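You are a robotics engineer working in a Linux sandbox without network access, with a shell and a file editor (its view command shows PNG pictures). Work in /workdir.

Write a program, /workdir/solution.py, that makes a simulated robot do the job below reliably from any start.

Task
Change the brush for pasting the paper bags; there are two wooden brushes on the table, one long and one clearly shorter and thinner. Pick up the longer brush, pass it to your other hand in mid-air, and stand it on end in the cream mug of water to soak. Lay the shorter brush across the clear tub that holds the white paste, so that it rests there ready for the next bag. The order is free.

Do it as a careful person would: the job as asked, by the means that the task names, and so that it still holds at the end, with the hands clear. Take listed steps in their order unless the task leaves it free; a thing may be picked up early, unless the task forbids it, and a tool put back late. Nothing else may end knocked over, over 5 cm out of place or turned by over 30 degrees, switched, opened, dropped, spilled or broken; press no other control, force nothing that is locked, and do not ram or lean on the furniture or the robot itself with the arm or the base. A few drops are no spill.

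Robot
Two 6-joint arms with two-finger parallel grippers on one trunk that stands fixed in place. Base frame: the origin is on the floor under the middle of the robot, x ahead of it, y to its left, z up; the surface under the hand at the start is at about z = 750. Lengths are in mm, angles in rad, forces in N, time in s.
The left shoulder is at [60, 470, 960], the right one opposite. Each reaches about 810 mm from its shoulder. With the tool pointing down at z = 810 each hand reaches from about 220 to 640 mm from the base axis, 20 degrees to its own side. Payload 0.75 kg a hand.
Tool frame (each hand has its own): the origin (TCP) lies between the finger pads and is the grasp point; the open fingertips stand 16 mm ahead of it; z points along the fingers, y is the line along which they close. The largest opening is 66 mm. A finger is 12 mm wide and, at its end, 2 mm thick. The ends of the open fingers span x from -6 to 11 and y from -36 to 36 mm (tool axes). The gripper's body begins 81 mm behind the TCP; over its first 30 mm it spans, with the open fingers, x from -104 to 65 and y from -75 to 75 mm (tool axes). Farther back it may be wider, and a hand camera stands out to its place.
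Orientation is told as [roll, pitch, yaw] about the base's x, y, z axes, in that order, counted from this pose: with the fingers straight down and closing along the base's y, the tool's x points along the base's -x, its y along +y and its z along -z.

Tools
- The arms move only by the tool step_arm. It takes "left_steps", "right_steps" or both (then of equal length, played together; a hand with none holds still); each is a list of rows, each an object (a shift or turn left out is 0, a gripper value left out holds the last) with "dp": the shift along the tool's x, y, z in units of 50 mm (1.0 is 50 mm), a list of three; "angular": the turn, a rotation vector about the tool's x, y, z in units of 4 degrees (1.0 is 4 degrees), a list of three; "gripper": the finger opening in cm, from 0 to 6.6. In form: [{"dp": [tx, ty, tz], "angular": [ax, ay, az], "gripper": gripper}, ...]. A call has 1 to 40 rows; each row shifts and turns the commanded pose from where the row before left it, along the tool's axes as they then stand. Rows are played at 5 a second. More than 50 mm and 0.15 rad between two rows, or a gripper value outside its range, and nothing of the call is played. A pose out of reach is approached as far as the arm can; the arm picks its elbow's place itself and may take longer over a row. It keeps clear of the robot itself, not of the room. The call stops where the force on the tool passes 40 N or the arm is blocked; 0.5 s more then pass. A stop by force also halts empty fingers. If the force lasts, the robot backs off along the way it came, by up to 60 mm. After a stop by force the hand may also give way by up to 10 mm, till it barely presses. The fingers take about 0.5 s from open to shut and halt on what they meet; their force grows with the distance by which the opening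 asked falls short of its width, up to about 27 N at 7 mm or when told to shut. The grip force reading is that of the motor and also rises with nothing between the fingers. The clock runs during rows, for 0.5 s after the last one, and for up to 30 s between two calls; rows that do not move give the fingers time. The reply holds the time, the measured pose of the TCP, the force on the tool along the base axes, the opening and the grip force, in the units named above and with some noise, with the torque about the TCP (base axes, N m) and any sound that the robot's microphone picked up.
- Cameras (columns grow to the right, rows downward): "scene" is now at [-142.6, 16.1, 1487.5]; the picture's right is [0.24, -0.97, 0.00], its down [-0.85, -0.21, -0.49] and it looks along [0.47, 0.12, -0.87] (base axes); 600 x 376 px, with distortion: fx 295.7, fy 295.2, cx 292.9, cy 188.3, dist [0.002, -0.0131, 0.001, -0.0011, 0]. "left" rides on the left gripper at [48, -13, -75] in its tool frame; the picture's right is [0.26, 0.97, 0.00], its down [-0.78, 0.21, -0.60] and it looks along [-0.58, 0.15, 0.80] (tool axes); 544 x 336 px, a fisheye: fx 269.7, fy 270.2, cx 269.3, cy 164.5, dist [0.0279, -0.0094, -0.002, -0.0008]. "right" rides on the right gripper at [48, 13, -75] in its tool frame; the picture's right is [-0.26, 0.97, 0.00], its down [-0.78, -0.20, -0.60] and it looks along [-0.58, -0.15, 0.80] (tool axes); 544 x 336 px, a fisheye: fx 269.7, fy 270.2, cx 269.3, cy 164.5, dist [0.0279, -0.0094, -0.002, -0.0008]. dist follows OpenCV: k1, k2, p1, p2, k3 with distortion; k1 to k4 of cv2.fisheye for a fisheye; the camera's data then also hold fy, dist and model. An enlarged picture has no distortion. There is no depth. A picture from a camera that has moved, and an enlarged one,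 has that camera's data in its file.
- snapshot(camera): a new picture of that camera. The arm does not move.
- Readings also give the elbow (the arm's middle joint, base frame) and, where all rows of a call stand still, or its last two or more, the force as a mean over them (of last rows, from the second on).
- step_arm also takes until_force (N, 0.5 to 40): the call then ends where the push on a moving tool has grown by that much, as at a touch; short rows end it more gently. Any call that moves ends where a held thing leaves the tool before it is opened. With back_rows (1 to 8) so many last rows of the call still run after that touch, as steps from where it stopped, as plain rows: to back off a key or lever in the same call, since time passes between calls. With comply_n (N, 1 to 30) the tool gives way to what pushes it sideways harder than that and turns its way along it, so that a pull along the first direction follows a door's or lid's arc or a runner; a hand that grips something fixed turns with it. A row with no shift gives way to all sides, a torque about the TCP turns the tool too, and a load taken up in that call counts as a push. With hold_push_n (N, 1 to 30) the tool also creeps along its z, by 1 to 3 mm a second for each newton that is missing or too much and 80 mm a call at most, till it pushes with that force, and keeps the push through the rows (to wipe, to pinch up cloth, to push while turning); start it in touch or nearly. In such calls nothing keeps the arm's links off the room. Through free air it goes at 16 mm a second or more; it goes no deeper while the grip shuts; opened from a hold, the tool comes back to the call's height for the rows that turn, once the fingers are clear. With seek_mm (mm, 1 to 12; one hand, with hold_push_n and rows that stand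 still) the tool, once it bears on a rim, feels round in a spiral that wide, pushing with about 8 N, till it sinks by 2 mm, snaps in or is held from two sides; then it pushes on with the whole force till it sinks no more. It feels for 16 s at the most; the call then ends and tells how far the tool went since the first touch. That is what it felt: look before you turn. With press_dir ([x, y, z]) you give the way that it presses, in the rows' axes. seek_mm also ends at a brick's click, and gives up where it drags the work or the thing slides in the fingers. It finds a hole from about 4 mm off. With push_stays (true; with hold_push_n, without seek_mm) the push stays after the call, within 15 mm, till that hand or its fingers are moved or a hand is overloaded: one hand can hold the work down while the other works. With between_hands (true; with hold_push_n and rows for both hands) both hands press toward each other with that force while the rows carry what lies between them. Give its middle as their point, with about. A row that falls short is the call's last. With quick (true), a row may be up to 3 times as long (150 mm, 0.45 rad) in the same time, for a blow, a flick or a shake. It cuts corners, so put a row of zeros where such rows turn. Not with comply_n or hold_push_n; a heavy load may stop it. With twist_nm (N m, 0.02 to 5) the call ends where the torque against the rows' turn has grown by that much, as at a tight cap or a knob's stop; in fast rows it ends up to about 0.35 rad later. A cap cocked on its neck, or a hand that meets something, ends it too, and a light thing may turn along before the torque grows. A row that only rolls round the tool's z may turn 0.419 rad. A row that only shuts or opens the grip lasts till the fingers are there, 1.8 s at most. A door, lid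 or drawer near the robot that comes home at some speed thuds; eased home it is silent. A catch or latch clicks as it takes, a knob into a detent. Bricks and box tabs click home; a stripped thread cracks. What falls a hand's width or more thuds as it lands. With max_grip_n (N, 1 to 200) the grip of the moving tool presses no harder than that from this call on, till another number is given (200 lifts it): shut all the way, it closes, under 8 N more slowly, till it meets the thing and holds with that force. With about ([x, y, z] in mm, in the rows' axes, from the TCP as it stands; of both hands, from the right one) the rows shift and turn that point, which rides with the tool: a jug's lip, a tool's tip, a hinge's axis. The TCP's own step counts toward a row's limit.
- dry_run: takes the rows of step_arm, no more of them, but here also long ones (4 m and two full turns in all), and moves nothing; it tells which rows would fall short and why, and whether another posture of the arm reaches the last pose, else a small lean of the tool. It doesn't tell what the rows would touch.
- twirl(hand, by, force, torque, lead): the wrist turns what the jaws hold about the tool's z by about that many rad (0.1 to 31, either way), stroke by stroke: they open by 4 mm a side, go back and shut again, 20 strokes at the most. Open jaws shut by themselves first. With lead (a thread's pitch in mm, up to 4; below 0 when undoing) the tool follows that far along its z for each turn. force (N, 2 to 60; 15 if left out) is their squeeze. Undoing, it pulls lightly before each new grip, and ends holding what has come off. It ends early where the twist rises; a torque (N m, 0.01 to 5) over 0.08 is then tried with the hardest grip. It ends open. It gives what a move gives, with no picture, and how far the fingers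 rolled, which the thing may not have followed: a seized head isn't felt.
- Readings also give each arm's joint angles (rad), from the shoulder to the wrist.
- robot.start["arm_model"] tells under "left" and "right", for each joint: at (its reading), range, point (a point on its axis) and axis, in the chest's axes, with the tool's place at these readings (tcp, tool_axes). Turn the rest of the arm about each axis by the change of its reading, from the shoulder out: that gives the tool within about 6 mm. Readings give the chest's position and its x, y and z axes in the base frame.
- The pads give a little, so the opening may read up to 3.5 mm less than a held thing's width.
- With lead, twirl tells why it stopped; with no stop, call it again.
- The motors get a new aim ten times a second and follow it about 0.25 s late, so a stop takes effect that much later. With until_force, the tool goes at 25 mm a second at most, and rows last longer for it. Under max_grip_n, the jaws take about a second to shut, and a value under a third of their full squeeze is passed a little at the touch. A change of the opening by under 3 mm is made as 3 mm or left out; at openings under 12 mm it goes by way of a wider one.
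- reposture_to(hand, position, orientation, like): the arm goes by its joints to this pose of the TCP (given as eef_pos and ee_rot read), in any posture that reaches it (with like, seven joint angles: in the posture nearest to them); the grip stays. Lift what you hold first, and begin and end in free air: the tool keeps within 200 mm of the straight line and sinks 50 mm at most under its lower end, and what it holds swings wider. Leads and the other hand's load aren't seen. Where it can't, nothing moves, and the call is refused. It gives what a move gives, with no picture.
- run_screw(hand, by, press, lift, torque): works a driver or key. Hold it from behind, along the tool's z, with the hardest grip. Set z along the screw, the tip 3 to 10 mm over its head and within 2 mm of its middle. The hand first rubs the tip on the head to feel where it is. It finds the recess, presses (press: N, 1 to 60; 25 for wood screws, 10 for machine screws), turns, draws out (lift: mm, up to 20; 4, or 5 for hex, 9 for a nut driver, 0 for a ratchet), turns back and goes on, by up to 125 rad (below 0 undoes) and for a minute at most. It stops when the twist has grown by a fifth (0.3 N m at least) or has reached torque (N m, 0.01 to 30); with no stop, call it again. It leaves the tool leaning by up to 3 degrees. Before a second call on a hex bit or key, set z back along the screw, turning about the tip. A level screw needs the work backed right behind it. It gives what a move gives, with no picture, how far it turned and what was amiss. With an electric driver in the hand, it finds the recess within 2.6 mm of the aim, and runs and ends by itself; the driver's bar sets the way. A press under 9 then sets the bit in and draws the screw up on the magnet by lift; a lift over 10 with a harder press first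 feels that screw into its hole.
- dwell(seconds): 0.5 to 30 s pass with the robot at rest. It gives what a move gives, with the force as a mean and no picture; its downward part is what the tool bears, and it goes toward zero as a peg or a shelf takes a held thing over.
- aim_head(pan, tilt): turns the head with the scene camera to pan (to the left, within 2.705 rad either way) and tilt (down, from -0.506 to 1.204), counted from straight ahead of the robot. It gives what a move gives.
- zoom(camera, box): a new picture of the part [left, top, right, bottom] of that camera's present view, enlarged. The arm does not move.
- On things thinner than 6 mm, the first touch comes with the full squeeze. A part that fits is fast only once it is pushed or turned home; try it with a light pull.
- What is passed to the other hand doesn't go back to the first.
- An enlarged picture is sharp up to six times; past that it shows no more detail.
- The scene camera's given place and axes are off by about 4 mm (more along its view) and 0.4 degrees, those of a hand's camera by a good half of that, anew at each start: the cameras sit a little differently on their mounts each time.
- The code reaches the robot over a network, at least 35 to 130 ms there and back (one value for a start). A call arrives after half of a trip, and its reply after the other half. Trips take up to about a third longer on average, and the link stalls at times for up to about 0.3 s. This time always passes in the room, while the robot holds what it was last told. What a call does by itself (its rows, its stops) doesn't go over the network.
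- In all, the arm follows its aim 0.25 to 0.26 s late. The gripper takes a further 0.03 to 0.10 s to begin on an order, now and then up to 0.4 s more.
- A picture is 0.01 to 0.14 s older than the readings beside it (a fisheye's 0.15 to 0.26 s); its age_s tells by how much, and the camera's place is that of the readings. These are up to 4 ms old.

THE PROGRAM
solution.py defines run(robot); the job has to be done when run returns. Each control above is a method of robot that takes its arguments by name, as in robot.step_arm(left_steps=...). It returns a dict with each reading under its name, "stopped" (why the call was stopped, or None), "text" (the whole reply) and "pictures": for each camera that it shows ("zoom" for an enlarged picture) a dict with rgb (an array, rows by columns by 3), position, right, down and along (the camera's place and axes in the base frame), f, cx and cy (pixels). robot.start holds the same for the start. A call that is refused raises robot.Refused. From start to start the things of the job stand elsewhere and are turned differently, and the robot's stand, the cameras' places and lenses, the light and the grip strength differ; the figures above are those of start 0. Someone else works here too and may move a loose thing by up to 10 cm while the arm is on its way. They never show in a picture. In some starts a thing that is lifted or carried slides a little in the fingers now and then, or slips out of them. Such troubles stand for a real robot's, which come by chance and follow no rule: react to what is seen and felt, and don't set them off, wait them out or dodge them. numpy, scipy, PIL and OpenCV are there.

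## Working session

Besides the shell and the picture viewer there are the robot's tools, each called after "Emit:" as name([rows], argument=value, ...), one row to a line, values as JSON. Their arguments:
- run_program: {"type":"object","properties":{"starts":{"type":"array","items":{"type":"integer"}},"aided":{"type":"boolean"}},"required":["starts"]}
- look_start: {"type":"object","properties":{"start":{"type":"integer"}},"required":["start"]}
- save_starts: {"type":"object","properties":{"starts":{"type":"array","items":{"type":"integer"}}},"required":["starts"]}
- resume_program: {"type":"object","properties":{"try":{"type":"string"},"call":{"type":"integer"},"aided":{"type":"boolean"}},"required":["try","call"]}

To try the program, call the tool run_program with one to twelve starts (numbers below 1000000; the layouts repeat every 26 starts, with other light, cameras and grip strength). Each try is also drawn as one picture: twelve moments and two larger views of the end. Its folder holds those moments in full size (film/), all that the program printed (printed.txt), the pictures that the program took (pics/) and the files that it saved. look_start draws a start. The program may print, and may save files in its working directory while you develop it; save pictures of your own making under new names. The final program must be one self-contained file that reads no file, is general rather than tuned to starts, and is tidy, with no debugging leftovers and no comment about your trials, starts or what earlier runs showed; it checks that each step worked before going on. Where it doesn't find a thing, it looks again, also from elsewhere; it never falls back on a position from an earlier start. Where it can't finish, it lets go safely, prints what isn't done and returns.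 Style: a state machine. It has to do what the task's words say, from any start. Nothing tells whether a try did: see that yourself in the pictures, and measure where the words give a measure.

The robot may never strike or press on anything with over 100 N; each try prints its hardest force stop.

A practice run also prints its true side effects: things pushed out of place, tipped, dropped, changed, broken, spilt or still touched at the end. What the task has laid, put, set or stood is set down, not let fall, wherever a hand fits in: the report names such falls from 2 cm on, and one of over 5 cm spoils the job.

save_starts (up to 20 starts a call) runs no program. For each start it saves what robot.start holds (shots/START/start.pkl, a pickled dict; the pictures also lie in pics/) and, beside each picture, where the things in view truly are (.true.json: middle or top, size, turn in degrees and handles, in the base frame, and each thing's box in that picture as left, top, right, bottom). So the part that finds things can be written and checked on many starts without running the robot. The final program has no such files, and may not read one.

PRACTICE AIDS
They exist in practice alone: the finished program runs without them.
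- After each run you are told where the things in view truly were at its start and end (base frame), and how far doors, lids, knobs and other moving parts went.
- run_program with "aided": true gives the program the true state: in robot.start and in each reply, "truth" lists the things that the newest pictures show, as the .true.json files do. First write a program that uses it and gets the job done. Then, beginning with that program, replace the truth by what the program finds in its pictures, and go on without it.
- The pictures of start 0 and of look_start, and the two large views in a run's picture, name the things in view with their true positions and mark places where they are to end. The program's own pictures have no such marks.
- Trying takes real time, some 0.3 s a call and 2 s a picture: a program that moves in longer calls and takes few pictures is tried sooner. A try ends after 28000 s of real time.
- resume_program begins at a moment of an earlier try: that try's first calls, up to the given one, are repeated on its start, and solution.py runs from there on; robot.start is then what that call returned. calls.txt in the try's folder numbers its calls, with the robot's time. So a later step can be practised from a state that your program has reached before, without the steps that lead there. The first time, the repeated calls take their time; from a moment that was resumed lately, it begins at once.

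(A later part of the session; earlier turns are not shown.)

```bash
cd /workdir && ls runs | tail -30 && cat runs/031_start176/dbg.txt | cut -c1-220 | tail -70
```

```text
028_start81
028_start86
029_start104
029_start107
029_start113
029_start123
030_start131
030_start132
030_start135
030_start136
030_start137
030_start140
030_start141
030_start143
030_start144
030_start145
030_start148
030_start149
031_start156
031_start160
031_start165
031_start168
031_start172
031_start173
031_start176
031_start177
031_start178
031_start179
031_start181
031_start185
      t97 r n2 p[455.1 -77.4 972.7] q[ 34  24 115 141  53  47] F[0 0 1] w65.9 g0.0 
      t100 r n11 p[ 411.6 -149.2  952.1] q[ 28  19 132 138  63  42] F[10  8 -9] w65.9 g0.1 
STATE survey t100 cpu7
      t106 r n24 p[ 336.7 -473.4 1077.6] q[ -2 -16 103   1  93  -1] F[ 1  1 -9] w65.9 g0.1 
    pic#17 zoom
    pic#18 zoom
    pic#19 zoom
    pic#20 zoom
    mug share 0.91 ring 0.93
    tub score 0.94 paste 1.00 5960
    standing score 0.99 towards 315 veer 0 lean 34
    handle 1 narrow brush n58 whole[1 1] tufts[0. 1.] misfit 1.6 bias -0.18 mid[248.6  35.4 755. ] yaw105.0 el0.0
    handle 1 narrow brush n58 whole[1 1] tufts[1. 0.] misfit 44.2 bias -0.02 mid[264.9 -25.4 755. ] yaw-75.0 el0.0
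  mug [375.7 -72.4 845. ] 3 TRUE [391.0, -78.0, 797.0] yaw-31.0 foot750.0
  tub [426.6 160.5 806. ] 99 TRUE [429.0, 164.0, 778.0] yaw-81.0 foot750.0
  long mid[ 420.9 -117.7  898.4] yaw135.0 el-56.0 TRUE [419.0, -117.0, 900.0] yaw139.0 el56 foot754.0
  narrow mid[248.6  35.4 755. ] yaw105.0 el0.0 TRUE [249.0, 42.0, 755.0] yaw105.0 el1 foot749.0
STATE pick_narrow t106 cpu8
  plan left cost 2.5+1.0 s 135 z [-0.1 -0.3 -0.9]
      t111 l n2 p[ 336.1  475.  1087.8] q[  2 -17 102  -1  93   2] F[4 0 2] w38.5 g0.0 
      t115 l n18 p[260.2  77.3 846.7] q[ -56   21  107  -22   44 -148] F[1 1 4] w38.5 g0.1 
      t117 l n5 p[254.2  70.5 825.7] q[ -57   24  107  -24   41 -147] F[-2  6  5] w38.5 g0.1 
    pic#21 left
    measure n33 whole[0 1] misfit 4.6 bias 0.03 d [5.8 5.  1.4] a [-0.8 -5.1]
  standoff 65.0 error [-3.9 -5.5 -0.9] moved [ 2.9  6.8 -2.4]
      t119 l n6 p[253.6  65.2 788.4] q[ -57   29  106  -27   37 -144] F[-6 10  5] w38.5 g0.1 
    pic#22 left
    measure n32 whole[0 1] misfit 2.7 bias 0.08 d [-3.4 -0.7 -2.1] a [ 0.7 -2.8]
  standoff 28.0 error [ 1.7  1.1 -2.9] moved [ 2.8  6.4 -0.1]
      t120 l n2 p[253.9  63.8 788.4] q[ -58   29  106  -27   36 -144] F[-3  5  4] w26.3 g0.2 
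      t122 l n6 p[249.6  58.7 766.7] q[ -58   33  105  -29   34 -142] F[-6 10  6] w26.3 g0.0 
      t123 l n4 p[250.   57.3 765.5] q[ -58   33  105  -29   34 -142] F[-4  8  8] w26.3 g0.0 
      t124 l n4 p[250.2  56.8 765.2] q[ -58   33  105  -29   34 -142] F[-4 11 14] w25.9 g0.1 
    pic#23 left
    measure n32 whole[0 1] misfit 6.8 bias 0.10 d [-2.3 -0.7  0.9] a [ 0.6 -1.9]
  standoff 0 error [0.5 1.1 0.9] moved [ 2.1  6.4 -0.7]
      t126 l n2 p[250.9  56.6 763.5] q[ -58   33  105  -29   33 -142] F[-4  9  9] w8.3 g33.3 
      t129 l n11 p[251.4  70.9 839.2] q[ -57   23  105  -22   45 -150] F[ 1 -2 -8] w8.3 g32.8 
STATE lay_narrow t129 cpu10
  plan cost 0.8 s 141 grip [128.2   0.   71. ] [-0.9 -0.  -0.4]
      t133 l n19 p[438.9 161.8 931.4] q[-31  39  59 -20  97 -50] F[-19  11  -3] w7.9 g32.9 
      t135 l n5 p[438.5 165.1 917. ] q[-31  40  60 -19  96 -49] F[-11   7  -2] w7.9 g33.1 
    pic#24 zoom
    tub score 1.09 paste 1.00 3301
    measure n52 whole[1 0] misfit 10.9 bias 0.47 d [21.9  8.  -1.6] a [2.2 3.5]
  held mid[440.7 158.1 909.1] yaw16.8 el-3.2 TRUE [429.0, 158.0, 907.0] yaw17.0 el11 foot878.0
  lay change [-22.6   0.    2.9] [ 1.2  5.  -1.9]
      t139 l n8 p[415.3 163.7 850.8] q[-31  42  70 -23  87 -47] F[1 0 4] w7.9 g33.3 
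      t141 l n9 p[414.  162.6 825.7] q[-31  44  72 -24  83 -45] F[ 2 -2  5] w8.3 g32.8 
  lay error [-0.6 -1.6  1.6]
    pic#25 zoom
    tub score 0.96 paste 1.00 3239
    measure n63 whole[1 0] misfit 12.2 bias 0.28 d [ 6.6  8.1 -1.3] a [1.2 0.5]
  held mid[401.6 149.4 818. ] yaw20.0 el-5.5 TRUE [405.0, 154.0, 816.0] yaw20.0 el5 foot800.0
      t145 l n6 p[413.5 163.  823. ] q[-31  45  72 -24  83 -45] F[-6  3  3] w27.0 g0.0 
      t147 l n10 p[410.9 166.7 878.5] q[-31  41  69 -24  92 -49] F[-1 -1 -8] w27.0 g0.0 
STATE survey t147 cpu12
      t151 l n14 p[ 339.   471.7 1086.2] q[  2 -16 102  -2  93   1] F[12 -1  4] w27.0 g0.1 
    pic#26 zoom
    pic#27 zoom
    pic#28 zoom
    pic#29 zoom
    mug share 0.87 ring 0.93
    tub score 0.80 paste 1.00 6263
    standing score 1.00 towards 315 veer 0 lean 32
    handle 1 narrow brush n67 whole[1 1] tufts[0.  0.8] misfit 13.3 bias 0.05 mid[400.5 151.3 809.7] yaw20.1 el1.2
  mug [375.7 -72.5 845. ] 3 TRUE [391.0, -78.0, 797.0] yaw-31.0 foot750.0
  tub [429.8 157.5 806. ] 99 TRUE [429.0, 164.0, 778.0] yaw-81.0 foot750.0
  long mid[ 420.5 -117.3  901.6] yaw135.0 el-58.0 TRUE [419.0, -117.0, 900.0] yaw139.0 el56 foot754.0
  narrow mid[400.5 151.3 809.7] yaw20.1 el1.2 TRUE [400.0, 154.0, 812.0] yaw20.0 el4 foot798.0
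```

```bash
cd /workdir && cat src/e_job.py
```

```text
# ---------------------------------------------------------------- the job

HEAD_AIMS = ((0.0, 0.95), (0.5, 0.95), (-0.5, 0.95), (0.0, 0.7))
PARK = {hand: pose_of(TOOL_DOWN, SHOULDER[hand] + [280, 0, 120]) for hand in HANDS}
STEREO_PAN = 0.7
MOST_TRIES, MOST_SEARCHES, MOST_FAILURES = 8, 2, 6


def around(spot, reach, heights):
    return np.array([[*(spot[:2] + reach * way[:2]), z] for way in ROUND[::3] for z in heights])


def brush_ends(kind, brush):
    return along(brush, np.array([-15, kind.length + 15]))


def motion_onto(brush, target, s):
    """The least motion that lays a brush along the target, with their points at s together."""
    return shift(along(target, s)) @ swivel(axis_of(brush), axis_of(target)) @ shift(-along(brush, s))


def slope_of(brush):
    return np.arcsin(axis_of(brush)[2])


def sloped(brush, s, slope):
    """The brush turned about its point at s so that it rises towards its bristles at this angle."""
    direction = np.cos(slope) * unit(axis_of(brush) * [1, 1, 0]) + np.sin(slope) * Z
    return frame(along(brush, s) - s * direction, direction)


class Job:
    """The state machine. A state is a method that returns the next state, or raises Trouble."""

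    def __init__(self, robot):
        self.robot, self.rig, self.eyes = robot, Rig(robot), Eyes(robot)
        self.mug = self.tub = self.standing = None
        self.handle_ways = ROUND
        self.lying = {}  # by kind: the pose of a brush as last seen lying
        self.taker = None  # the hand that the long brush has been passed to
        self.set_down = False  # the narrow brush was last let go on the tub; it did not fall there
        self.tried = defaultdict(list)  # by state: the poses that it has aimed for
        self.way_out = None  # a hand that is close to things, and a pose in free air for it
        self.wanted = None  # the kind of brush to search for
        self.tries, self.failures, self.searches = Counter(), Counter(), Counter()

    def run(self):
        state = self.survey
        while state:
            self.tries[state] += 1
            dbg_state(self, state)  #DBG
            try:
                state = state()
            except Trouble as trouble:
                print(f"{state.__name__}: {trouble}")
                dbg("  TROUBLE", trouble)  #DBG
                self.failures[state] += 1
                if state == self.give_up:
                    break
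                state = self.recover if self.failures[state] < MOST_FAILURES else self.give_up
        self.report()

    def report(self):
        undone = [text for text, done in (
            ("the long brush has not been passed to the other hand", self.taker is not None),
            ("the long brush is not seen standing in the mug", self.standing is not None),
            ("the narrow brush is not seen lying across the tub", self.narrow_is_laid())) if not done]
        print("Not done: " + "; ".join(undone) if undone else "Done.")

    # ------------------------------------------------------------ what is known

    def narrow_is_laid(self):
        return self.set_down and NARROW in self.lying and lies_across(self.tub, self.lying[NARROW])

    def work_spot(self):
        return (place(self.tub) + self.mug) / 2

    def obstacles(self, but=None):
        if self.mug is None or self.tub is None:
            return FIXTURES + [lambda points: points[..., 2] - MUG_RIM]
        brushes = list(self.lying.items()) + [(LONG, self.standing)] * (self.standing is not None)
        return (FIXTURES + [mug_body(self.mug, self.handle_ways), tub_body(self.tub)]
                + [rod(kind, brush) for kind, brush in brushes if kind is not but])

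    def pick_plans(self, kind, hands, best_at, sequel):
        """The best pick of a lying brush, and the plan that sequel(pick, obstacles) gives for it."""
        obstacles, tried = self.obstacles(but=kind), self.tried[self.pick_long if kind is LONG else self.pick_narrow]
        return min([best_pair(hand, pick_options(hand, kind, self.lying[kind], self.tub, obstacles, best_at, tried),
                              lambda pick: sequel(pick, obstacles)) for hand in hands], key=total_cost)

    def plan_long(self):
        """The pick of the long brush, and how it gets into the mug. Once passed, it stays with its taker."""
        def stand(pick, obstacles):
            return plan_stand(pick.hand, pick.grip, self.mug, obstacles)

        def pass_and_stand(pick, obstacles):
            return plan_stand(OTHER[pick.hand], receiving_grip(pick.grip), self.mug, obstacles)

        plans = self.pick_plans(LONG, [self.taker], STANDING_GRIP + 25, stand) if self.taker else None
        if np.isfinite(total_cost(plans)):
            return plans
        on_table = along(self.lying[LONG], BUTT_GRIP)[2] < TABLE + 15  # only the fingertips get round it there
        return self.pick_plans(LONG, HANDS, LONG.balance if on_table else BUTT_GRIP, pass_and_stand)

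    def plan_narrow(self):
        """The pick of the narrow brush, and how it gets on the tub."""
        def lay(pick, obstacles):
            plan = plan_lay(pick.hand, pick.pose, pick.grip, self.tub, obstacles, self.tried[self.lay_narrow])
            return replace(pick, cost=RELAY_COST) if self.needs_relay(plan) else plan

        return self.pick_plans(NARROW, HANDS, NARROW.balance, lay)

    def needs_relay(self, lay):
        """Whether the other arm had better lay the narrow brush on the tub."""
        return lay.cost > RELAY_COST and lay.hand != ("left" if place(self.tub)[1] > 0 else "right")

    def room_for_narrow(self):
        """Balls that fill the way of the arms that are to move the narrow brush."""
        plans = self.plan_narrow() if NARROW in self.lying else None
        if not np.isfinite(total_cost(plans)):
            return np.array([[*place(self.tub) + 100 * Z, 100]])
        return np.concatenate([arm_balls(plan.hand, solve_joints(plan.hand, raised(plan.pose, height)),
                                         tool_balls(WIDE_OPEN)) for plan in plans for height in (0, 90)])

    def hides_vessels(self, hand):
        targets = np.vstack([around(self.mug, MUG_RADIUS, (MUG_RIM,)), around(place(self.tub), 75, (TUB_RIM,))])
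        return hidden_share(hand, self.rig.pose(hand), self.rig.tool(hand), targets) > 0.1

    def see_held(self, hand, views, slack):
        """The pose of the brush in a hand as pictures from the head show it, or None."""
        rig, (kind, grip) = self.rig, self.rig.held[hand]
        arm = arm_balls(hand, rig.joints(hand), tool_balls(rig.opening(hand)))
        brush = measure_brush(views, kind, rig.pose(hand) @ grip, held_at(grip), np.array([25, slack, slack]),
                              slack * DEG, arm)
        dbg_true(kind, brush)  #DBG
        return brush

    def held_ends(self, hand):
        kind, grip = self.rig.held[hand]
        return brush_ends(kind, self.rig.pose(hand) @ grip)

    # ------------------------------------------------------------ shared moves

    def travel(self, hand, goal):
        rig, other = self.rig, OTHER[hand]
        obstacles = self.obstacles() + [heap(arm_balls(other, rig.joints(other), rig.tool(other)))]
        route = plan_route(hand, rig.pose(hand), goal, rig.tool(hand), obstacles)
        if route is None:
            raise Trouble(f"the {hand} arm finds no free way")
        rig.follow(hand, route, 28.0 if hand in rig.held else 38.0)

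    def park(self, hand):
        if gap(self.rig.pose(hand), PARK[hand]) > 60:
            self.travel(hand, PARK[hand])

    def withdraw(self):
        if self.way_out:
            (hand, pose), self.way_out = self.way_out, None
            self.rig.move(hand, pose, 12.0)

    def line_up(self, hand, kind, pose, grip):
        """Steer the open fingers round a brush by the hand's own camera.

        Returns the pose of the brush as that camera saw it, and whether the fingers are ready to shut on it.
        """
        rig, s, brush, first = self.rig, held_at(grip), pose @ grip, pose
        on_table = along(brush, s)[2] < TABLE + 15
        play = 16 if on_table else np.clip(FINGERTIP - along(grip, s)[2] - 8, 4, 10)  # the table sets the depth
        for standoff, tolerance in ((HOVER, (15, 8, 15)), (NEAR, (10, 4, 10)), (0, (14, 7, play))):
            for _ in range(3 if standoff else 2):
                if standoff == 0 and on_table:
                    rig.open(hand, NARROW_OPENING)
                    rig.touch_down(hand, pose)
                else:
                    rig.settle(hand, backed_off(pose, standoff), min(tolerance) * 0.7)
                self.way_out = hand, backed_off(pose, HOVER + 15)
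                brush = measure_brush([self.eyes.from_hand(hand)], kind, brush, s, 15.0, 6 * DEG)
                if brush is None:
                    raise Trouble(f"the {hand} hand's camera does not find the {kind.name}")
                seen = inverse(pose) @ brush
                offset = along(seen, s) - along(grip, s)
                if standoff < HOVER and abs(offset[0]) < 20:
                    offset -= dot(offset, axis_of(seen)) * axis_of(seen)
                pose = pose @ shift(offset) @ turn(Z, np.arctan(axis_of(seen)[1] / axis_of(seen)[0]))
                if gap(pose, first) > 45:
                    raise Trouble(f"the {kind.name} is no longer where it was")
                error = place(inverse(rig.pose(hand)) @ backed_off(pose, standoff))
                dbg(f"  standoff {standoff} error {error} moved {place(pose) - place(first)}")  #DBG
                if np.all(np.abs(error) < tolerance) and not standoff:
                    return brush, True
                if not np.isfinite(awkwardness(hand, pose[None], tool_balls(NARROW_OPENING), [base_plate])[0]):
                    return brush, False
                if np.all(np.abs(error) < tolerance):
                    break
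            if abs(error[1]) > 11:
                return brush, False
        return brush, abs(error[2]) < 14

    def pick(self, kind, plans, tried):
        """Lift a lying brush. If the hand cannot get at it as planned, back off and keep the closer look."""
        if not np.isfinite(total_cost(plans)):
            raise Trouble(f"no hand can take the {kind.name} as it lies")
        rig, hand, brush = self.rig, plans[0].hand, self.lying[kind]
        dbg(f"  plan {hand} cost {plans[0].cost:.1f}+{plans[1].cost:.1f} s {held_at(plans[0].grip):.0f} z {axis_of(plans[0].pose, 2)}")  #DBG
        tried.append(plans[0].pose)
        self.park(OTHER[hand])
        rig.open(hand, PICK_OPENING)
        self.travel(hand, backed_off(plans[0].pose, HOVER + 20))
        seen, ready = self.line_up(hand, kind, plans[0].pose, plans[0].grip)
        if not ready:
            dbg("  TROUBLE replan", dbg_brush(seen, kind))  #DBG
            s = held_at(plans[0].grip)
            self.lying[kind] = raised(sloped(seen, s, slope_of(brush)), along(brush, s)[2] - along(seen, s)[2])
            return self.withdraw()
        rig.grasp(hand, kind, seen)
        del self.lying[kind]
        if kind is LONG and hand != self.taker:
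            self.taker = None
        lifted = raised(rig.pose(hand), 22)
        under_plate = PLATE_FRONT + 25 - brush_ends(kind, brush)[:, 0].min()
        if under_plate > 0:
            rig.settle(hand, lifted, 8.0)
            lifted = shift(under_plate * X) @ lifted
        rig.follow(hand, [rig.pose(hand), lifted, backed_off(raised(lifted, 35), 40)], 12.0)
        self.way_out = None

    # ------------------------------------------------------------ states

    def survey(self):
        """With the hands out of the way, find the things."""
        rig = self.rig
        for hand in sorted(HANDS, key=lambda hand: (hand in rig.held, -rig.pose(hand)[2, 3])):
            if hand not in rig.held or self.hides_vessels(hand):
                self.park(hand)
        for pan, tilt in HEAD_AIMS:
            view = self.eyes.overview(pan, tilt)
            middle, reach = view.at_height(view.axes[2], TABLE) + 90 * heading(pan), (320, 520)
            mug, tub = find_mug(view, middle, reach), find_tub(view, middle, reach)
            if mug is not None and tub is not None:
                break
            for hand in list(rig.held):
                self.park(hand)
        else:
            raise Trouble("the mug and the tub are not both to be seen")
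        self.mug, self.tub, self.handle_ways = mug, tub, handle_ways(view, mug)
        if not rig.held:
            self.standing = find_standing(view, mug)
            self.lying = find_lying(view, middle, reach, tub, self.standing)
        dbg_world(self)  #DBG
        return self.choose

    def choose(self):
        for hand, (kind, _) in self.rig.held.items():
            if kind is NARROW:
                return self.lay_narrow
            return self.stand_long if hand == self.taker else self.pass_on
        for kind, done, state in ((LONG, self.standing is not None, self.pick_long),
                                  (NARROW, self.narrow_is_laid(), self.pick_narrow)):
            if done or self.tries[state] >= MOST_TRIES:
                continue
            if kind in self.lying:
                return state
            if self.searches[kind] < MOST_SEARCHES:
                self.wanted = kind
                return self.search
        return None

    def search(self):
        """Look for a brush with the hands' cameras, first where the robot's plate hides the table."""
        rig, centre = self.rig, self.work_spot()
        for x, aside in ((225, 0), (225, -220), (225, 220), (430, -170), (430, 170), (600, 0)):
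            spot = np.array([x, centre[1] + aside, TABLE])
            plan = min([plan_look(hand, spot, self.obstacles()) for hand in HANDS], key=lambda plan: plan.cost)
            if not np.isfinite(plan.cost):
                continue
            self.park(OTHER[plan.hand])
            rig.open(plan.hand, WIDE_OPEN)
            self.travel(plan.hand, plan.pose)
            found = find_lying(self.eyes.from_hand(plan.hand), spot, (200, 260), self.tub, self.standing)
            if self.wanted in found:
                self.lying[self.wanted] = found[self.wanted]
                dbg_world(self)  #DBG
                return self.choose
        self.searches[self.wanted] += 1
        raise Trouble(f"the {self.wanted.name} is not found")

    def pick_long(self):
        self.pick(LONG, self.plan_long(), self.tried[self.pick_long])
        return self.choose

    def pass_on(self):
        """Pass the long brush to the other hand in mid-air."""
        rig, (giver,) = self.rig, self.rig.held
        taker, grip = OTHER[giver], rig.held[giver][1]
        self.park(taker)
        for _ in range(3):
            offer, take = plan_meeting(giver, grip, rig.joints(giver), self.work_spot(), self.obstacles(),
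                                       self.tried[self.pass_on])
            dbg(f"  plan cost {offer.cost:.1f} s {held_at(grip):.0f}")  #DBG
            if not np.isfinite(offer.cost):
                raise Trouble("the hands find no place to meet")
            self.travel(giver, offer.pose)
            brush = self.see_held(giver, [self.eyes.close_up(self.held_ends(giver))], 7.0)
            if brush is None:
                brush = rig.pose(giver) @ grip
                break
            grip = grip_of(rig.pose(giver), brush)
            rig.held[giver] = LONG, grip
            if dot(axis_of(brush), axis_of(offer.pose @ offer.grip)) > np.cos(12 * DEG):
                break
        self.tried[self.pass_on].append(offer.pose)
        taken = receiving_grip(grip)
        pose = motion_onto(offer.pose @ offer.grip, brush, 0) @ take.pose @ take.grip @ inverse(taken)
        rig.open(taker, WIDE_OPEN)
        self.travel(taker, backed_off(pose, HOVER + 30))
        seen, ready = self.line_up(taker, LONG, pose, taken)
        if not ready:
            raise Trouble(f"the {taker} hand cannot be lined up with the long brush")
        rig.grasp(taker, LONG, seen)
        self.taker, self.way_out = taker, (giver, backed_off(rig.pose(giver), 90))
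        rig.release(giver, 48)
        self.withdraw()
        self.park(giver)
        return self.choose

    def see_mug(self, hand):
        """Find the mug anew, and return the pose of the brush that is held over it.

        One picture does not tell how far away the brush is, so two are taken and lined up on the mug's rim.
        """
        points = np.vstack([self.held_ends(hand), around(self.mug, 90, (TABLE, MUG_RIM))])
        views = [self.eyes.close_up(points, aside) for aside in (-STEREO_PAN, STEREO_PAN)]
        mugs = [find_mug(view, self.mug, 110) for view in views]
        if any(mug is None for mug in mugs):
            raise Trouble("the mug is not to be seen under the brush")
        dbg("    mugs", *mugs)  #DBG
        if max(np.linalg.norm(mug - self.mug) for mug in mugs) > 30 or np.linalg.norm(mugs[0] - mugs[1]) > 20:
            raise Trouble("the mug is no longer where it was")
        self.mug = np.mean(mugs, axis=0)
        for view, mug in zip(views, mugs):
            view.align(mug, self.mug)
        brush = self.see_held(hand, views, 15.0)
        if brush is None:
            raise Trouble("the brush is not to be seen over the mug")
        self.rig.held[hand] = LONG, grip_of(self.rig.pose(hand), brush)
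        dbg_tip(self, brush)  #DBG
        return brush

    def stand_long(self):
        rig, (hand,) = self.rig, self.rig.held
        grip, tried = rig.held[hand][1], self.tried[self.stand_long]
        plan = plan_stand(hand, grip, self.mug, self.obstacles(), tried, rig.joints(hand), self.room_for_narrow())
        dbg(f"  plan cost {plan.cost:.1f} s {held_at(grip):.0f}")  #DBG
        if not np.isfinite(plan.cost):
            raise Trouble("the mug is out of reach")
        tried.append(plan.pose)
        self.travel(hand, over_mug(plan.pose @ grip, self.mug, 85) @ inverse(grip))
        for _ in range(6):
            brush = self.see_mug(hand)
            lean = np.clip(np.arccos(-axis_of(brush)[2]), LEAN - 3 * DEG, LEAN + 2 * DEG)
            leaning = in_mug(self.mug, -unit(axis_of(brush) * [1, 1, 0]), lean)
            error = along(brush, LONG.length) - self.mug
            dbg(f"  tip over mug {error} lean {np.degrees(np.arccos(-axis_of(brush)[2])):.0f}")  #DBG
            if np.linalg.norm(error[:2]) < 8 and error[2] < 40:
                break
            height = 25 if np.linalg.norm(error[:2]) < 45 else 45
            rig.settle(hand, motion_onto(brush, over_mug(leaning, self.mug, height), LONG.length) @ rig.pose(hand))
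        else:
            raise Trouble("the bristles cannot be brought over the mug")
        start = rig.pose(hand)
        self.way_out = hand, raised(start, 40)
        entry, end = [motion_onto(brush, target, LONG.length) @ start
                      for target in (over_mug(leaning, self.mug, -8), leaning)]
        rig.follow(hand, [start, entry, end], 10.0)
        rig.settle(hand, end, 4.0, tries=1)
        tip = along(self.see_mug(hand), LONG.length)
        dbg(f"  tip in mug {tip - self.mug}")  #DBG
        if np.linalg.norm((tip - self.mug)[:2]) > MUG_RADIUS + 8 or tip[2] > MUG_FLOOR + 35:
            raise Trouble("the bristles have not gone into the mug")
        if tip[2] > MUG_FLOOR + 8:
            rig.move(hand, raised(rig.pose(hand), MUG_FLOOR - tip[2]), 8.0)
        self.way_out = hand, backed_off(rig.pose(hand), 85)
        self.standing = in_mug(self.mug, -unit(axis_of(leaning) * [1, 1, 0]), RESTING_LEAN)
        rig.release(hand, WIDE_OPEN)
        self.withdraw()
        return self.survey

    def pick_narrow(self):
        self.pick(NARROW, self.plan_narrow(), self.tried[self.pick_narrow])
        self.set_down = False
        return self.choose

    def see_tub(self, hand):
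        """Check the tub's place, and return the pose of the brush that is held over it.

        One picture does not tell how the brush slopes, so that is taken from the readings.
        """
        view = self.eyes.close_up(np.vstack([self.held_ends(hand), around(place(self.tub), 150, (TUB_RIM,))]))
        tub, brush = find_tub(view, place(self.tub), 100, trust=0.18), self.see_held(hand, [view], 5.0)
        if tub is None:
            raise Trouble("the tub is not to be seen")
        if gap(tub, self.tub) > 25:
            raise Trouble("the tub is no longer where it was")
        grip = self.rig.held[hand][1]
        expected = self.rig.pose(hand) @ grip
        return expected if brush is None else sloped(brush, held_at(grip), slope_of(expected))

    def lay_narrow(self):
        rig, (hand,) = self.rig, self.rig.held
        grip, tried = rig.held[hand][1], self.tried[self.lay_narrow]
        plan = plan_lay(hand, self.tried[self.pick_narrow][-1], grip, self.tub, self.obstacles(), tried)
        dbg(f"  plan cost {plan.cost:.1f} s {held_at(grip):.0f} grip {place(grip)} {axis_of(grip)}")  #DBG
        if self.needs_relay(plan):
            return self.put_down
        if not np.isfinite(plan.cost):
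            raise Trouble("the tub is out of reach")
        tried.append(plan.pose)
        self.travel(hand, raised(plan.pose, LOOK_HEIGHT))
        rig.settle(hand, raised(plan.pose, LOOK_HEIGHT), 8.0)
        target = raised(sloped(plan.pose @ grip, held_at(grip), -5 * DEG), 3)  # the far side of the rim is met first
        pose = motion_onto(self.see_tub(hand), target, held_at(grip)) @ rig.pose(hand)
        dbg(f"  lay change {place(pose) - place(plan.pose)} {np.degrees(twist(plan.pose, pose))}")  #DBG
        self.way_out = hand, raised(pose, 75)
        rig.settle(hand, raised(pose, 25))
        rig.move(hand, pose, 5.0)
        rig.settle(hand, pose, 5.0, tries=1)
        dbg(f"  lay error {place(rig.pose(hand)) - place(pose)}")  #DBG
        if not lies_across(self.tub, sloped(self.see_tub(hand), held_at(grip), 0)):
            raise Trouble("the narrow brush is not down across the tub")
        self.set_down = True
        rig.release(hand, NARROW_OPENING)
        self.withdraw()
        return self.survey

    def put_down(self):
        """Lay the held brush on a bare part of the table."""
        rig, (hand,) = self.rig, self.rig.held
        (kind, grip), spot = rig.held[hand], self.work_spot()
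        self.park(hand)
        view = self.eyes.close_up(around(spot, 400, (TABLE,)))
        plan = plan_put_down(hand, kind, grip, view, spot, self.obstacles())
        dbg(f"  plan cost {plan.cost:.1f}", dbg_brush(plan.pose @ grip, kind))  #DBG
        if not np.isfinite(plan.cost):
            raise Trouble(f"there is no free place for the {kind.name}")
        self.travel(hand, backed_off(plan.pose))
        self.way_out = hand, backed_off(plan.pose, HOVER + 15)
        rig.settle(hand, backed_off(plan.pose, NEAR), 6.0)
        rig.touch_down(hand, plan.pose)
        rig.release(hand, NARROW_OPENING)
        self.withdraw()
        return self.survey

    def recover(self):
        """Get clear of things, keeping hold of what is still held, and look again."""
        rig = self.rig
        if self.way_out and self.way_out[0] not in rig.held and rig.opening(self.way_out[0]) < NARROW_OPENING:
            rig.open(self.way_out[0], NARROW_OPENING)
        self.withdraw()
        return self.survey

    def give_up(self):
        """Put down what is held, and park the arms."""
        self.withdraw()
        if self.rig.held:
            self.put_down()
        for hand in HANDS:
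            self.park(hand)
        return None


def run(robot):
    Job(robot).run()
```

```bash
cd /workdir && cat src/c_plan.py
```

```text
# ---------------------------------------------------------------- planning
# A grip is the pose of a brush in the tool frame.

PICK_OPENING, NARROW_OPENING = 38.0, 26.0
NEAR, HOVER, LOOK_HEIGHT = 28.0, 65.0, 95.0
BUTT_GRIP, STANDING_GRIP, GRIP_SPACING = 45.0, 115.0, 70.0
LEAN = 24 * DEG
RELAY_COST = 11.0  # of putting a brush down for the other hand to take


@dataclass
class Plan:
    hand: str
    pose: np.ndarray
    grip: np.ndarray
    cost: float


def make_grip(s, side, slant, depth):
    """The brush crosses the fingers at s, depth ahead of the TCP, its bristles towards side * x."""
    direction = scaled(side * np.cos(slant), X) + scaled(np.sin(slant), Z)
    return frame(scaled(depth, Z) - scaled(s, direction), direction, Z)


def grip_of(pose, brush):
    grip = inverse(pose) @ brush
    return frame(place(grip), axis_of(grip), Z)


def centred(grip):
    """The grip once the closing fingers have brought the brush into their middle."""
    return frame(place(grip) * [1, 0, 1], axis_of(grip) * [1, 0, 1], Z)


def held_at(grip):
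    """How far from its butt the fingers hold a brush."""
    return -grip[..., 0, 3] / grip[..., 0, 0]


def backed_off(poses, distance=HOVER):
    return poses @ shift(-distance * Z)


def raised(poses, height):
    return shift(height * Z) @ poses


def cheapest(hand, poses, grips, costs):
    best = np.argmin(costs)
    return Plan(hand, poses[best], np.broadcast_to(grips, poses.shape)[best], costs[best])


def repetition(poses, tried):
    """A cost for being like poses that have been tried already."""
    scale = np.array([0.5, 0.5, 0.5, 40])
    return sum(4 * np.exp(-np.sum(((poses - pose) / scale) ** 2, axis=(-2, -1))) for pose in tried)


def pick_options(hand, kind, brush, tub, obstacles, best_at, tried):
    """Poses, grips and costs for taking a lying brush, best at best_at from its butt."""
    s, side, slant, roll = combinations(np.arange(25, kind.wood - 5, 10.0), (-1, 1),
                                        np.arange(-30, 31, 15) * DEG, np.arange(-68, 69, 4) * DEG)
    points = along(brush, s)
    on_table = points[:, 2] < TABLE + 15
    room = points[:, 2] - ground(tub, points) - 6 * ~on_table
    grips = make_grip(s, side, slant, np.clip(FINGERTIP - room, -5, FINGERTIP - 5))
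    poses = frame(place(brush), axis_of(brush)) @ turn(X, roll) @ inverse(grips)
    costs = ((roll / np.where(on_table, 13 * DEG, 30 * DEG)) ** 2 + (slant / (20 * DEG)) ** 2
             + np.sqrt(1 + ((s - best_at) / 15) ** 2) + 0.7 * (side > 0))
    costs[on_table & (np.abs(roll) > 28 * DEG)] = np.inf  # the upper finger would pass over the brush
    costs += 10 * np.clip(1 - beyond_rim(tub, points) / 25, 0, 1) ** 2  # the paste would stick to the fingers
    costs += (fingers_cost(hand, poses, NARROW_OPENING, obstacles)
              + sum(fingers_cost(hand, backed_off(poses, standoff), PICK_OPENING, obstacles) / 2
                    for standoff in (NEAR, HOVER)))
    return poses, grips, costs + repetition(poses, tried)


def fingers_cost(hand, poses, opening, obstacles):
    """The awkwardness of poses in which the open fingertips may touch the table."""
    obstacles = [obstacle for obstacle in obstacles if obstacle is not table_top]
    return awkwardness(hand, poses, tool_balls(opening), obstacles + [lambda p: table_top(p) + 12], 12.0)


def receiving_grip(grip):
    """The taker's grip on the long brush: beside the giver's, and well above the mug."""
    s = held_at(grip)
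    s = s + GRIP_SPACING if s < 0.45 * LONG.wood else min(s - GRIP_SPACING, STANDING_GRIP)
    return make_grip(s, -1, 0.0, -7.0)


def plan_meeting(giver, grip, joints, spot, obstacles, tried):
    """Where the giver offers the long brush, near spot, and where the other hand takes it."""
    taker, taken = OTHER[giver], receiving_grip(grip)
    x, y, z, yaw, roll = combinations(np.arange(320, 521, 40), np.arange(-160, 161, 40), (TABLE + 180, TABLE + 215),
                                      np.r_[-45:46:15, 135:226:15] * DEG, np.arange(45, 86, 20) * DEG)
    direction = heading(yaw)
    brush = frame(np.stack([x, y, z], -1) - held_at(taken) * direction, direction)
    inward = np.sign(direction[:, 0]) * (-1 if giver == "left" else 1)
    offer = brush @ turn(X, inward * roll) @ inverse(grip)
    take = brush @ turn(X, inward * (roll - 135 * DEG)) @ inverse(taken)
    tool = tool_balls(WIDE_OPEN)
    costs = crowding(brush_balls(LONG, brush), obstacles, 50.0) + repetition(offer, tried)
    for hand, poses in ((giver, offer), (taker, take)):
        costs += awkwardness(hand, poses, tool, obstacles, 35.0) + strain(solve_joints(hand, backed_off(poses, 90)))
    costs += (dot(*[along(brush, LONG.balance)[:, :2] - spot[:2]] * 2) / 150 ** 2 + (z - TABLE) / 100
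              + np.linalg.norm(solve_joints(giver, offer) - joints, axis=-1) / 2)
    return cheapest(giver, offer, grip, costs), cheapest(taker, take, taken, costs)


def in_mug(mug, towards, lean):
    """The long brush with its bristles on the mug's floor, leaning evenly across the middle."""
    direction = -np.sin(lean) * towards - np.cos(lean) * Z
    tip = mug + (MUG_RIM - MUG_FLOOR) * (-Z - np.tan(lean) / 2 * towards)
    return frame(tip - LONG.length * direction, direction, towards)


def over_mug(brush, mug, height):
    """The brush moved so that its bristles are this high over the middle of the mug."""
    return shift(mug + height * Z - along(brush, LONG.length)) @ brush


def hidden_share(hand, poses, tool, targets):
    """The share of the targets that an arm hides from the head."""
    balls = arm_balls(hand, solve_joints(hand, poses), tool)
    offsets = targets - NECK - NECK_TO_EYE * X
    return screened(balls, NECK + NECK_TO_EYE * X, unit(offsets), np.linalg.norm(offsets, axis=-1), 15).mean(-1)


def plan_stand(hand, grip, mug, obstacles, tried=(), joints=None, keep_free=None):
    """The pose that leans the long brush in the mug, out of the way of the balls keep_free."""
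    towards, roll = combinations(np.arange(0, 360, 15) * DEG, np.arange(0, 360, 10) * DEG)
    brush = in_mug(mug, heading(towards), LEAN)
    hovering = over_mug(brush, mug, 50)
    poses, above = [b @ turn(X, roll) @ inverse(grip) for b in (brush, hovering)]
    tool = tool_balls(WIDE_OPEN)
    costs = (awkwardness(hand, poses, tool, obstacles, 30.0) + awkwardness(hand, above, tool, obstacles)
             + awkwardness(hand, backed_off(poses, 80), tool, obstacles, 30.0) / 2)
    free = np.isfinite(costs)
    targets = np.concatenate([carry(hovering[free], scaled(np.linspace(170, LONG.length, 6), X)),
                              np.broadcast_to(mug, (free.sum(), 2, 3))], axis=1)
    costs[free] += 10 * hidden_share(hand, above[free], tool, targets)
    costs += 150 * np.clip(dot(axis_of(brush), unit(mug - NECK)) - 0.75, 0, None) ** 2
    costs += 6 * np.clip(axis_of(poses, 2)[:, 2], 0, None) ** 2 + repetition(poses, tried)
    if joints is not None:
        costs += np.linalg.norm(solve_joints(hand, above) - joints, axis=-1) / 2
    if keep_free is not None:
        resting = brush_balls(LONG, in_mug(mug, heading(towards), RESTING_LEAN))
        costs += 10 * np.clip(1 - clearances(resting, [heap(keep_free)])[:, 0] / 110, 0, None) ** 2
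    return cheapest(hand, poses, grip, costs)


def plan_lay(hand, picked, grip, tub, obstacles, tried):
    """The pose that holds the narrow brush level across the tub, with the side up that it had when picked."""
    picked_roll = -np.arcsin((picked @ grip)[2, 1])
    yaw, flip, roll, aside, slide = combinations(np.arange(-30, 31, 10) * DEG, (-90 * DEG, 90 * DEG),
                                                 np.arange(-45, 46, 7.5) * DEG, (-20.0, 0.0, 20.0), (0.0, 10.0))
    direction = axis_of(tub @ turn(Z, yaw + flip))
    middle = along(tub, aside) + NARROW.radius(NARROW.balance) * Z
    brush = frame(middle - scaled(NARROW.balance + slide, direction), direction)
    poses = brush @ turn(X, roll) @ inverse(grip)
    tool = tool_balls(NARROW_OPENING)
    costs = (awkwardness(hand, poses, tool, obstacles) + awkwardness(hand, raised(poses, LOOK_HEIGHT), tool, obstacles)
             + 2 * hidden_share(hand, poses, tool, carry(brush, scaled(np.linspace(0, NARROW.wood, 8), X)))
             + (yaw / (30 * DEG)) ** 2 + (aside / 25) ** 2 + (slide / 15) ** 2 + repetition(poses, tried)
             + (roll / (30 * DEG)) ** 2 + ((roll - picked_roll) / (22 * DEG)) ** 4)
    return cheapest(hand, poses, grip, costs)


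def best_pair(hand, options, sequel):
    """The pick that goes best with what follows it, and that sequel; each way round is weighed."""
    poses, grips, costs = options
    picks = [cheapest(hand, poses, grips, np.where(grips[:, 0, 0] * side > 0, costs, np.inf)) for side in (-1, 1)]
    return min([(pick, sequel(pick)) for pick in picks if np.isfinite(pick.cost)], key=total_cost, default=None)


def total_cost(plans):
    return np.inf if plans is None else sum(plan.cost for plan in plans)


def plan_look(hand, spot, obstacles):
    """A pose from which the hand's camera sees the table round a spot, between the open fingers."""
    yaw, roll, pitch = combinations(np.arange(-180, 180, 15) * DEG, np.arange(-20, 21, 10) * DEG,
                                    np.arange(-30, 11, 10) * DEG)
    rotation = turn(Z, yaw) @ pose_of(TOOL_DOWN, np.zeros(3)) @ turn(X, roll) @ turn(Y, -pitch)
    poses = shift(spot) @ rotation @ shift([70, 0, -200])
    sight = unit(carry(poses, HAND_CAMERA[None])[:, 0] - spot)
    costs = (awkwardness(hand, poses, tool_balls(WIDE_OPEN), obstacles, 40.0) + 3 * np.cos(yaw) ** 2
             + dot(*[sight - unit(Z + 0.15 * X)] * 2) / 0.2 ** 2)
    return cheapest(hand, poses, np.eye(4), costs)


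def plan_put_down(hand, kind, grip, view, spot, obstacles):
    """A pose that lays a held brush on bare table near a spot; the narrow one within the other hand's reach."""
    x, y, yaw, roll = combinations(*[np.arange(-300, 301, 30)] * 2, np.arange(0, 360, 15) * DEG,
                                   np.arange(-12, 13, 12) * DEG)
    balance = np.stack([spot[0] + x, spot[1] + y, np.full(x.shape, TABLE)], axis=-1)
    brush = frame(balance - kind.balance * heading(yaw), heading(yaw))
    s, t, z = combinations(np.linspace(-25, kind.length + 25, 14), (-45, -15, 15, 45), 0)
    taken_up = 1 - bare(view.colours(carry(brush, np.stack([s, t, z], axis=-1))))
    costs = 60 * taken_up.mean(-1) + (roll / (15 * DEG)) ** 2 + np.hypot(x, y) / 200
    if kind is NARROW:
        reach = (SHOULDER[OTHER[hand]] - balance) * [1, 1, 0]
        costs += np.clip(np.linalg.norm(reach, axis=-1) - 540, 0, None) / 12 + dot(unit(reach), axis_of(brush, 1)) ** 2
    poses = raised(brush, FINGERTIP - along(grip, held_at(grip))[2]) @ turn(X, roll) @ inverse(grip)
    borne = taken_up[:, (np.abs(s - kind.balance) < 50) & (np.abs(t) < 20)].mean(-1) < 0.2
    costs[borne] += (fingers_cost(hand, poses[borne], NARROW_OPENING, obstacles)
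                     + strain(solve_joints(hand, backed_off(poses[borne])))
                     + crowding(brush_balls(kind, raised(brush[borne], 8)), obstacles, 50.0))
    return cheapest(hand, poses, grip, np.where(borne, costs, np.inf))


def plan_route(hand, start, goal, tool, obstacles):
    """Poses on a free way from start to goal, or None. Joints move evenly between waypoints."""
    first, last = solve_joints(hand, start), solve_joints(hand, goal)
    ends = clearances(arm_balls(hand, np.array([first, last]), tool), obstacles)
    needed = np.minimum(ends.min(0) - 2, 25)
    lifts = [[solve_joints(hand, raised(pose, height)) for height in (0, 50, 110)] for pose in (start, goal)]
    detours = [[a, b] for a in lifts[0] for b in lifts[1]]
    random = np.random.default_rng(0)
    spread = np.array([0.4, 0.4, 0.4, 0.6, 0.4, 0.8])
    for _ in range(150):
        via = np.clip((first + last) / 2 + spread * random.normal(size=6), JOINT_LOW, JOINT_HIGH)
        detours.append([lifts[0][random.integers(3)], via, lifts[1][random.integers(3)]])
    best, best_cost = None, np.inf
    for detour in detours:
        waypoints = np.array([first] + detour + [last])
        steps = np.linalg.norm(np.diff(waypoints, axis=0) * [2, 2, 1.5, 0.7, 1, 0.7], axis=1)
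        if steps.sum() >= best_cost:
            continue
        marks = np.r_[0, np.cumsum(steps)]
        samples = np.linspace(0, marks[-1], int(marks[-1] / 0.04) + 2)
        joints = np.stack([np.interp(samples, marks, q) for q in waypoints.T], axis=-1)
        if np.any(joints < np.minimum(JOINT_LOW, first) - 1e-6) or np.any(joints > np.maximum(JOINT_HIGH, first) + 1e-6):
            continue
        room = clearances(arm_balls(hand, joints, tool), obstacles).min(0)
        cost = steps.sum() + np.sum(np.clip(np.minimum(ends.min(0), 50) - room, 0, None)) / 25
        if np.all(room >= needed) and cost < best_cost:
            best, best_cost = joints, cost
    return None if best is None else links(hand, best)[2]
```

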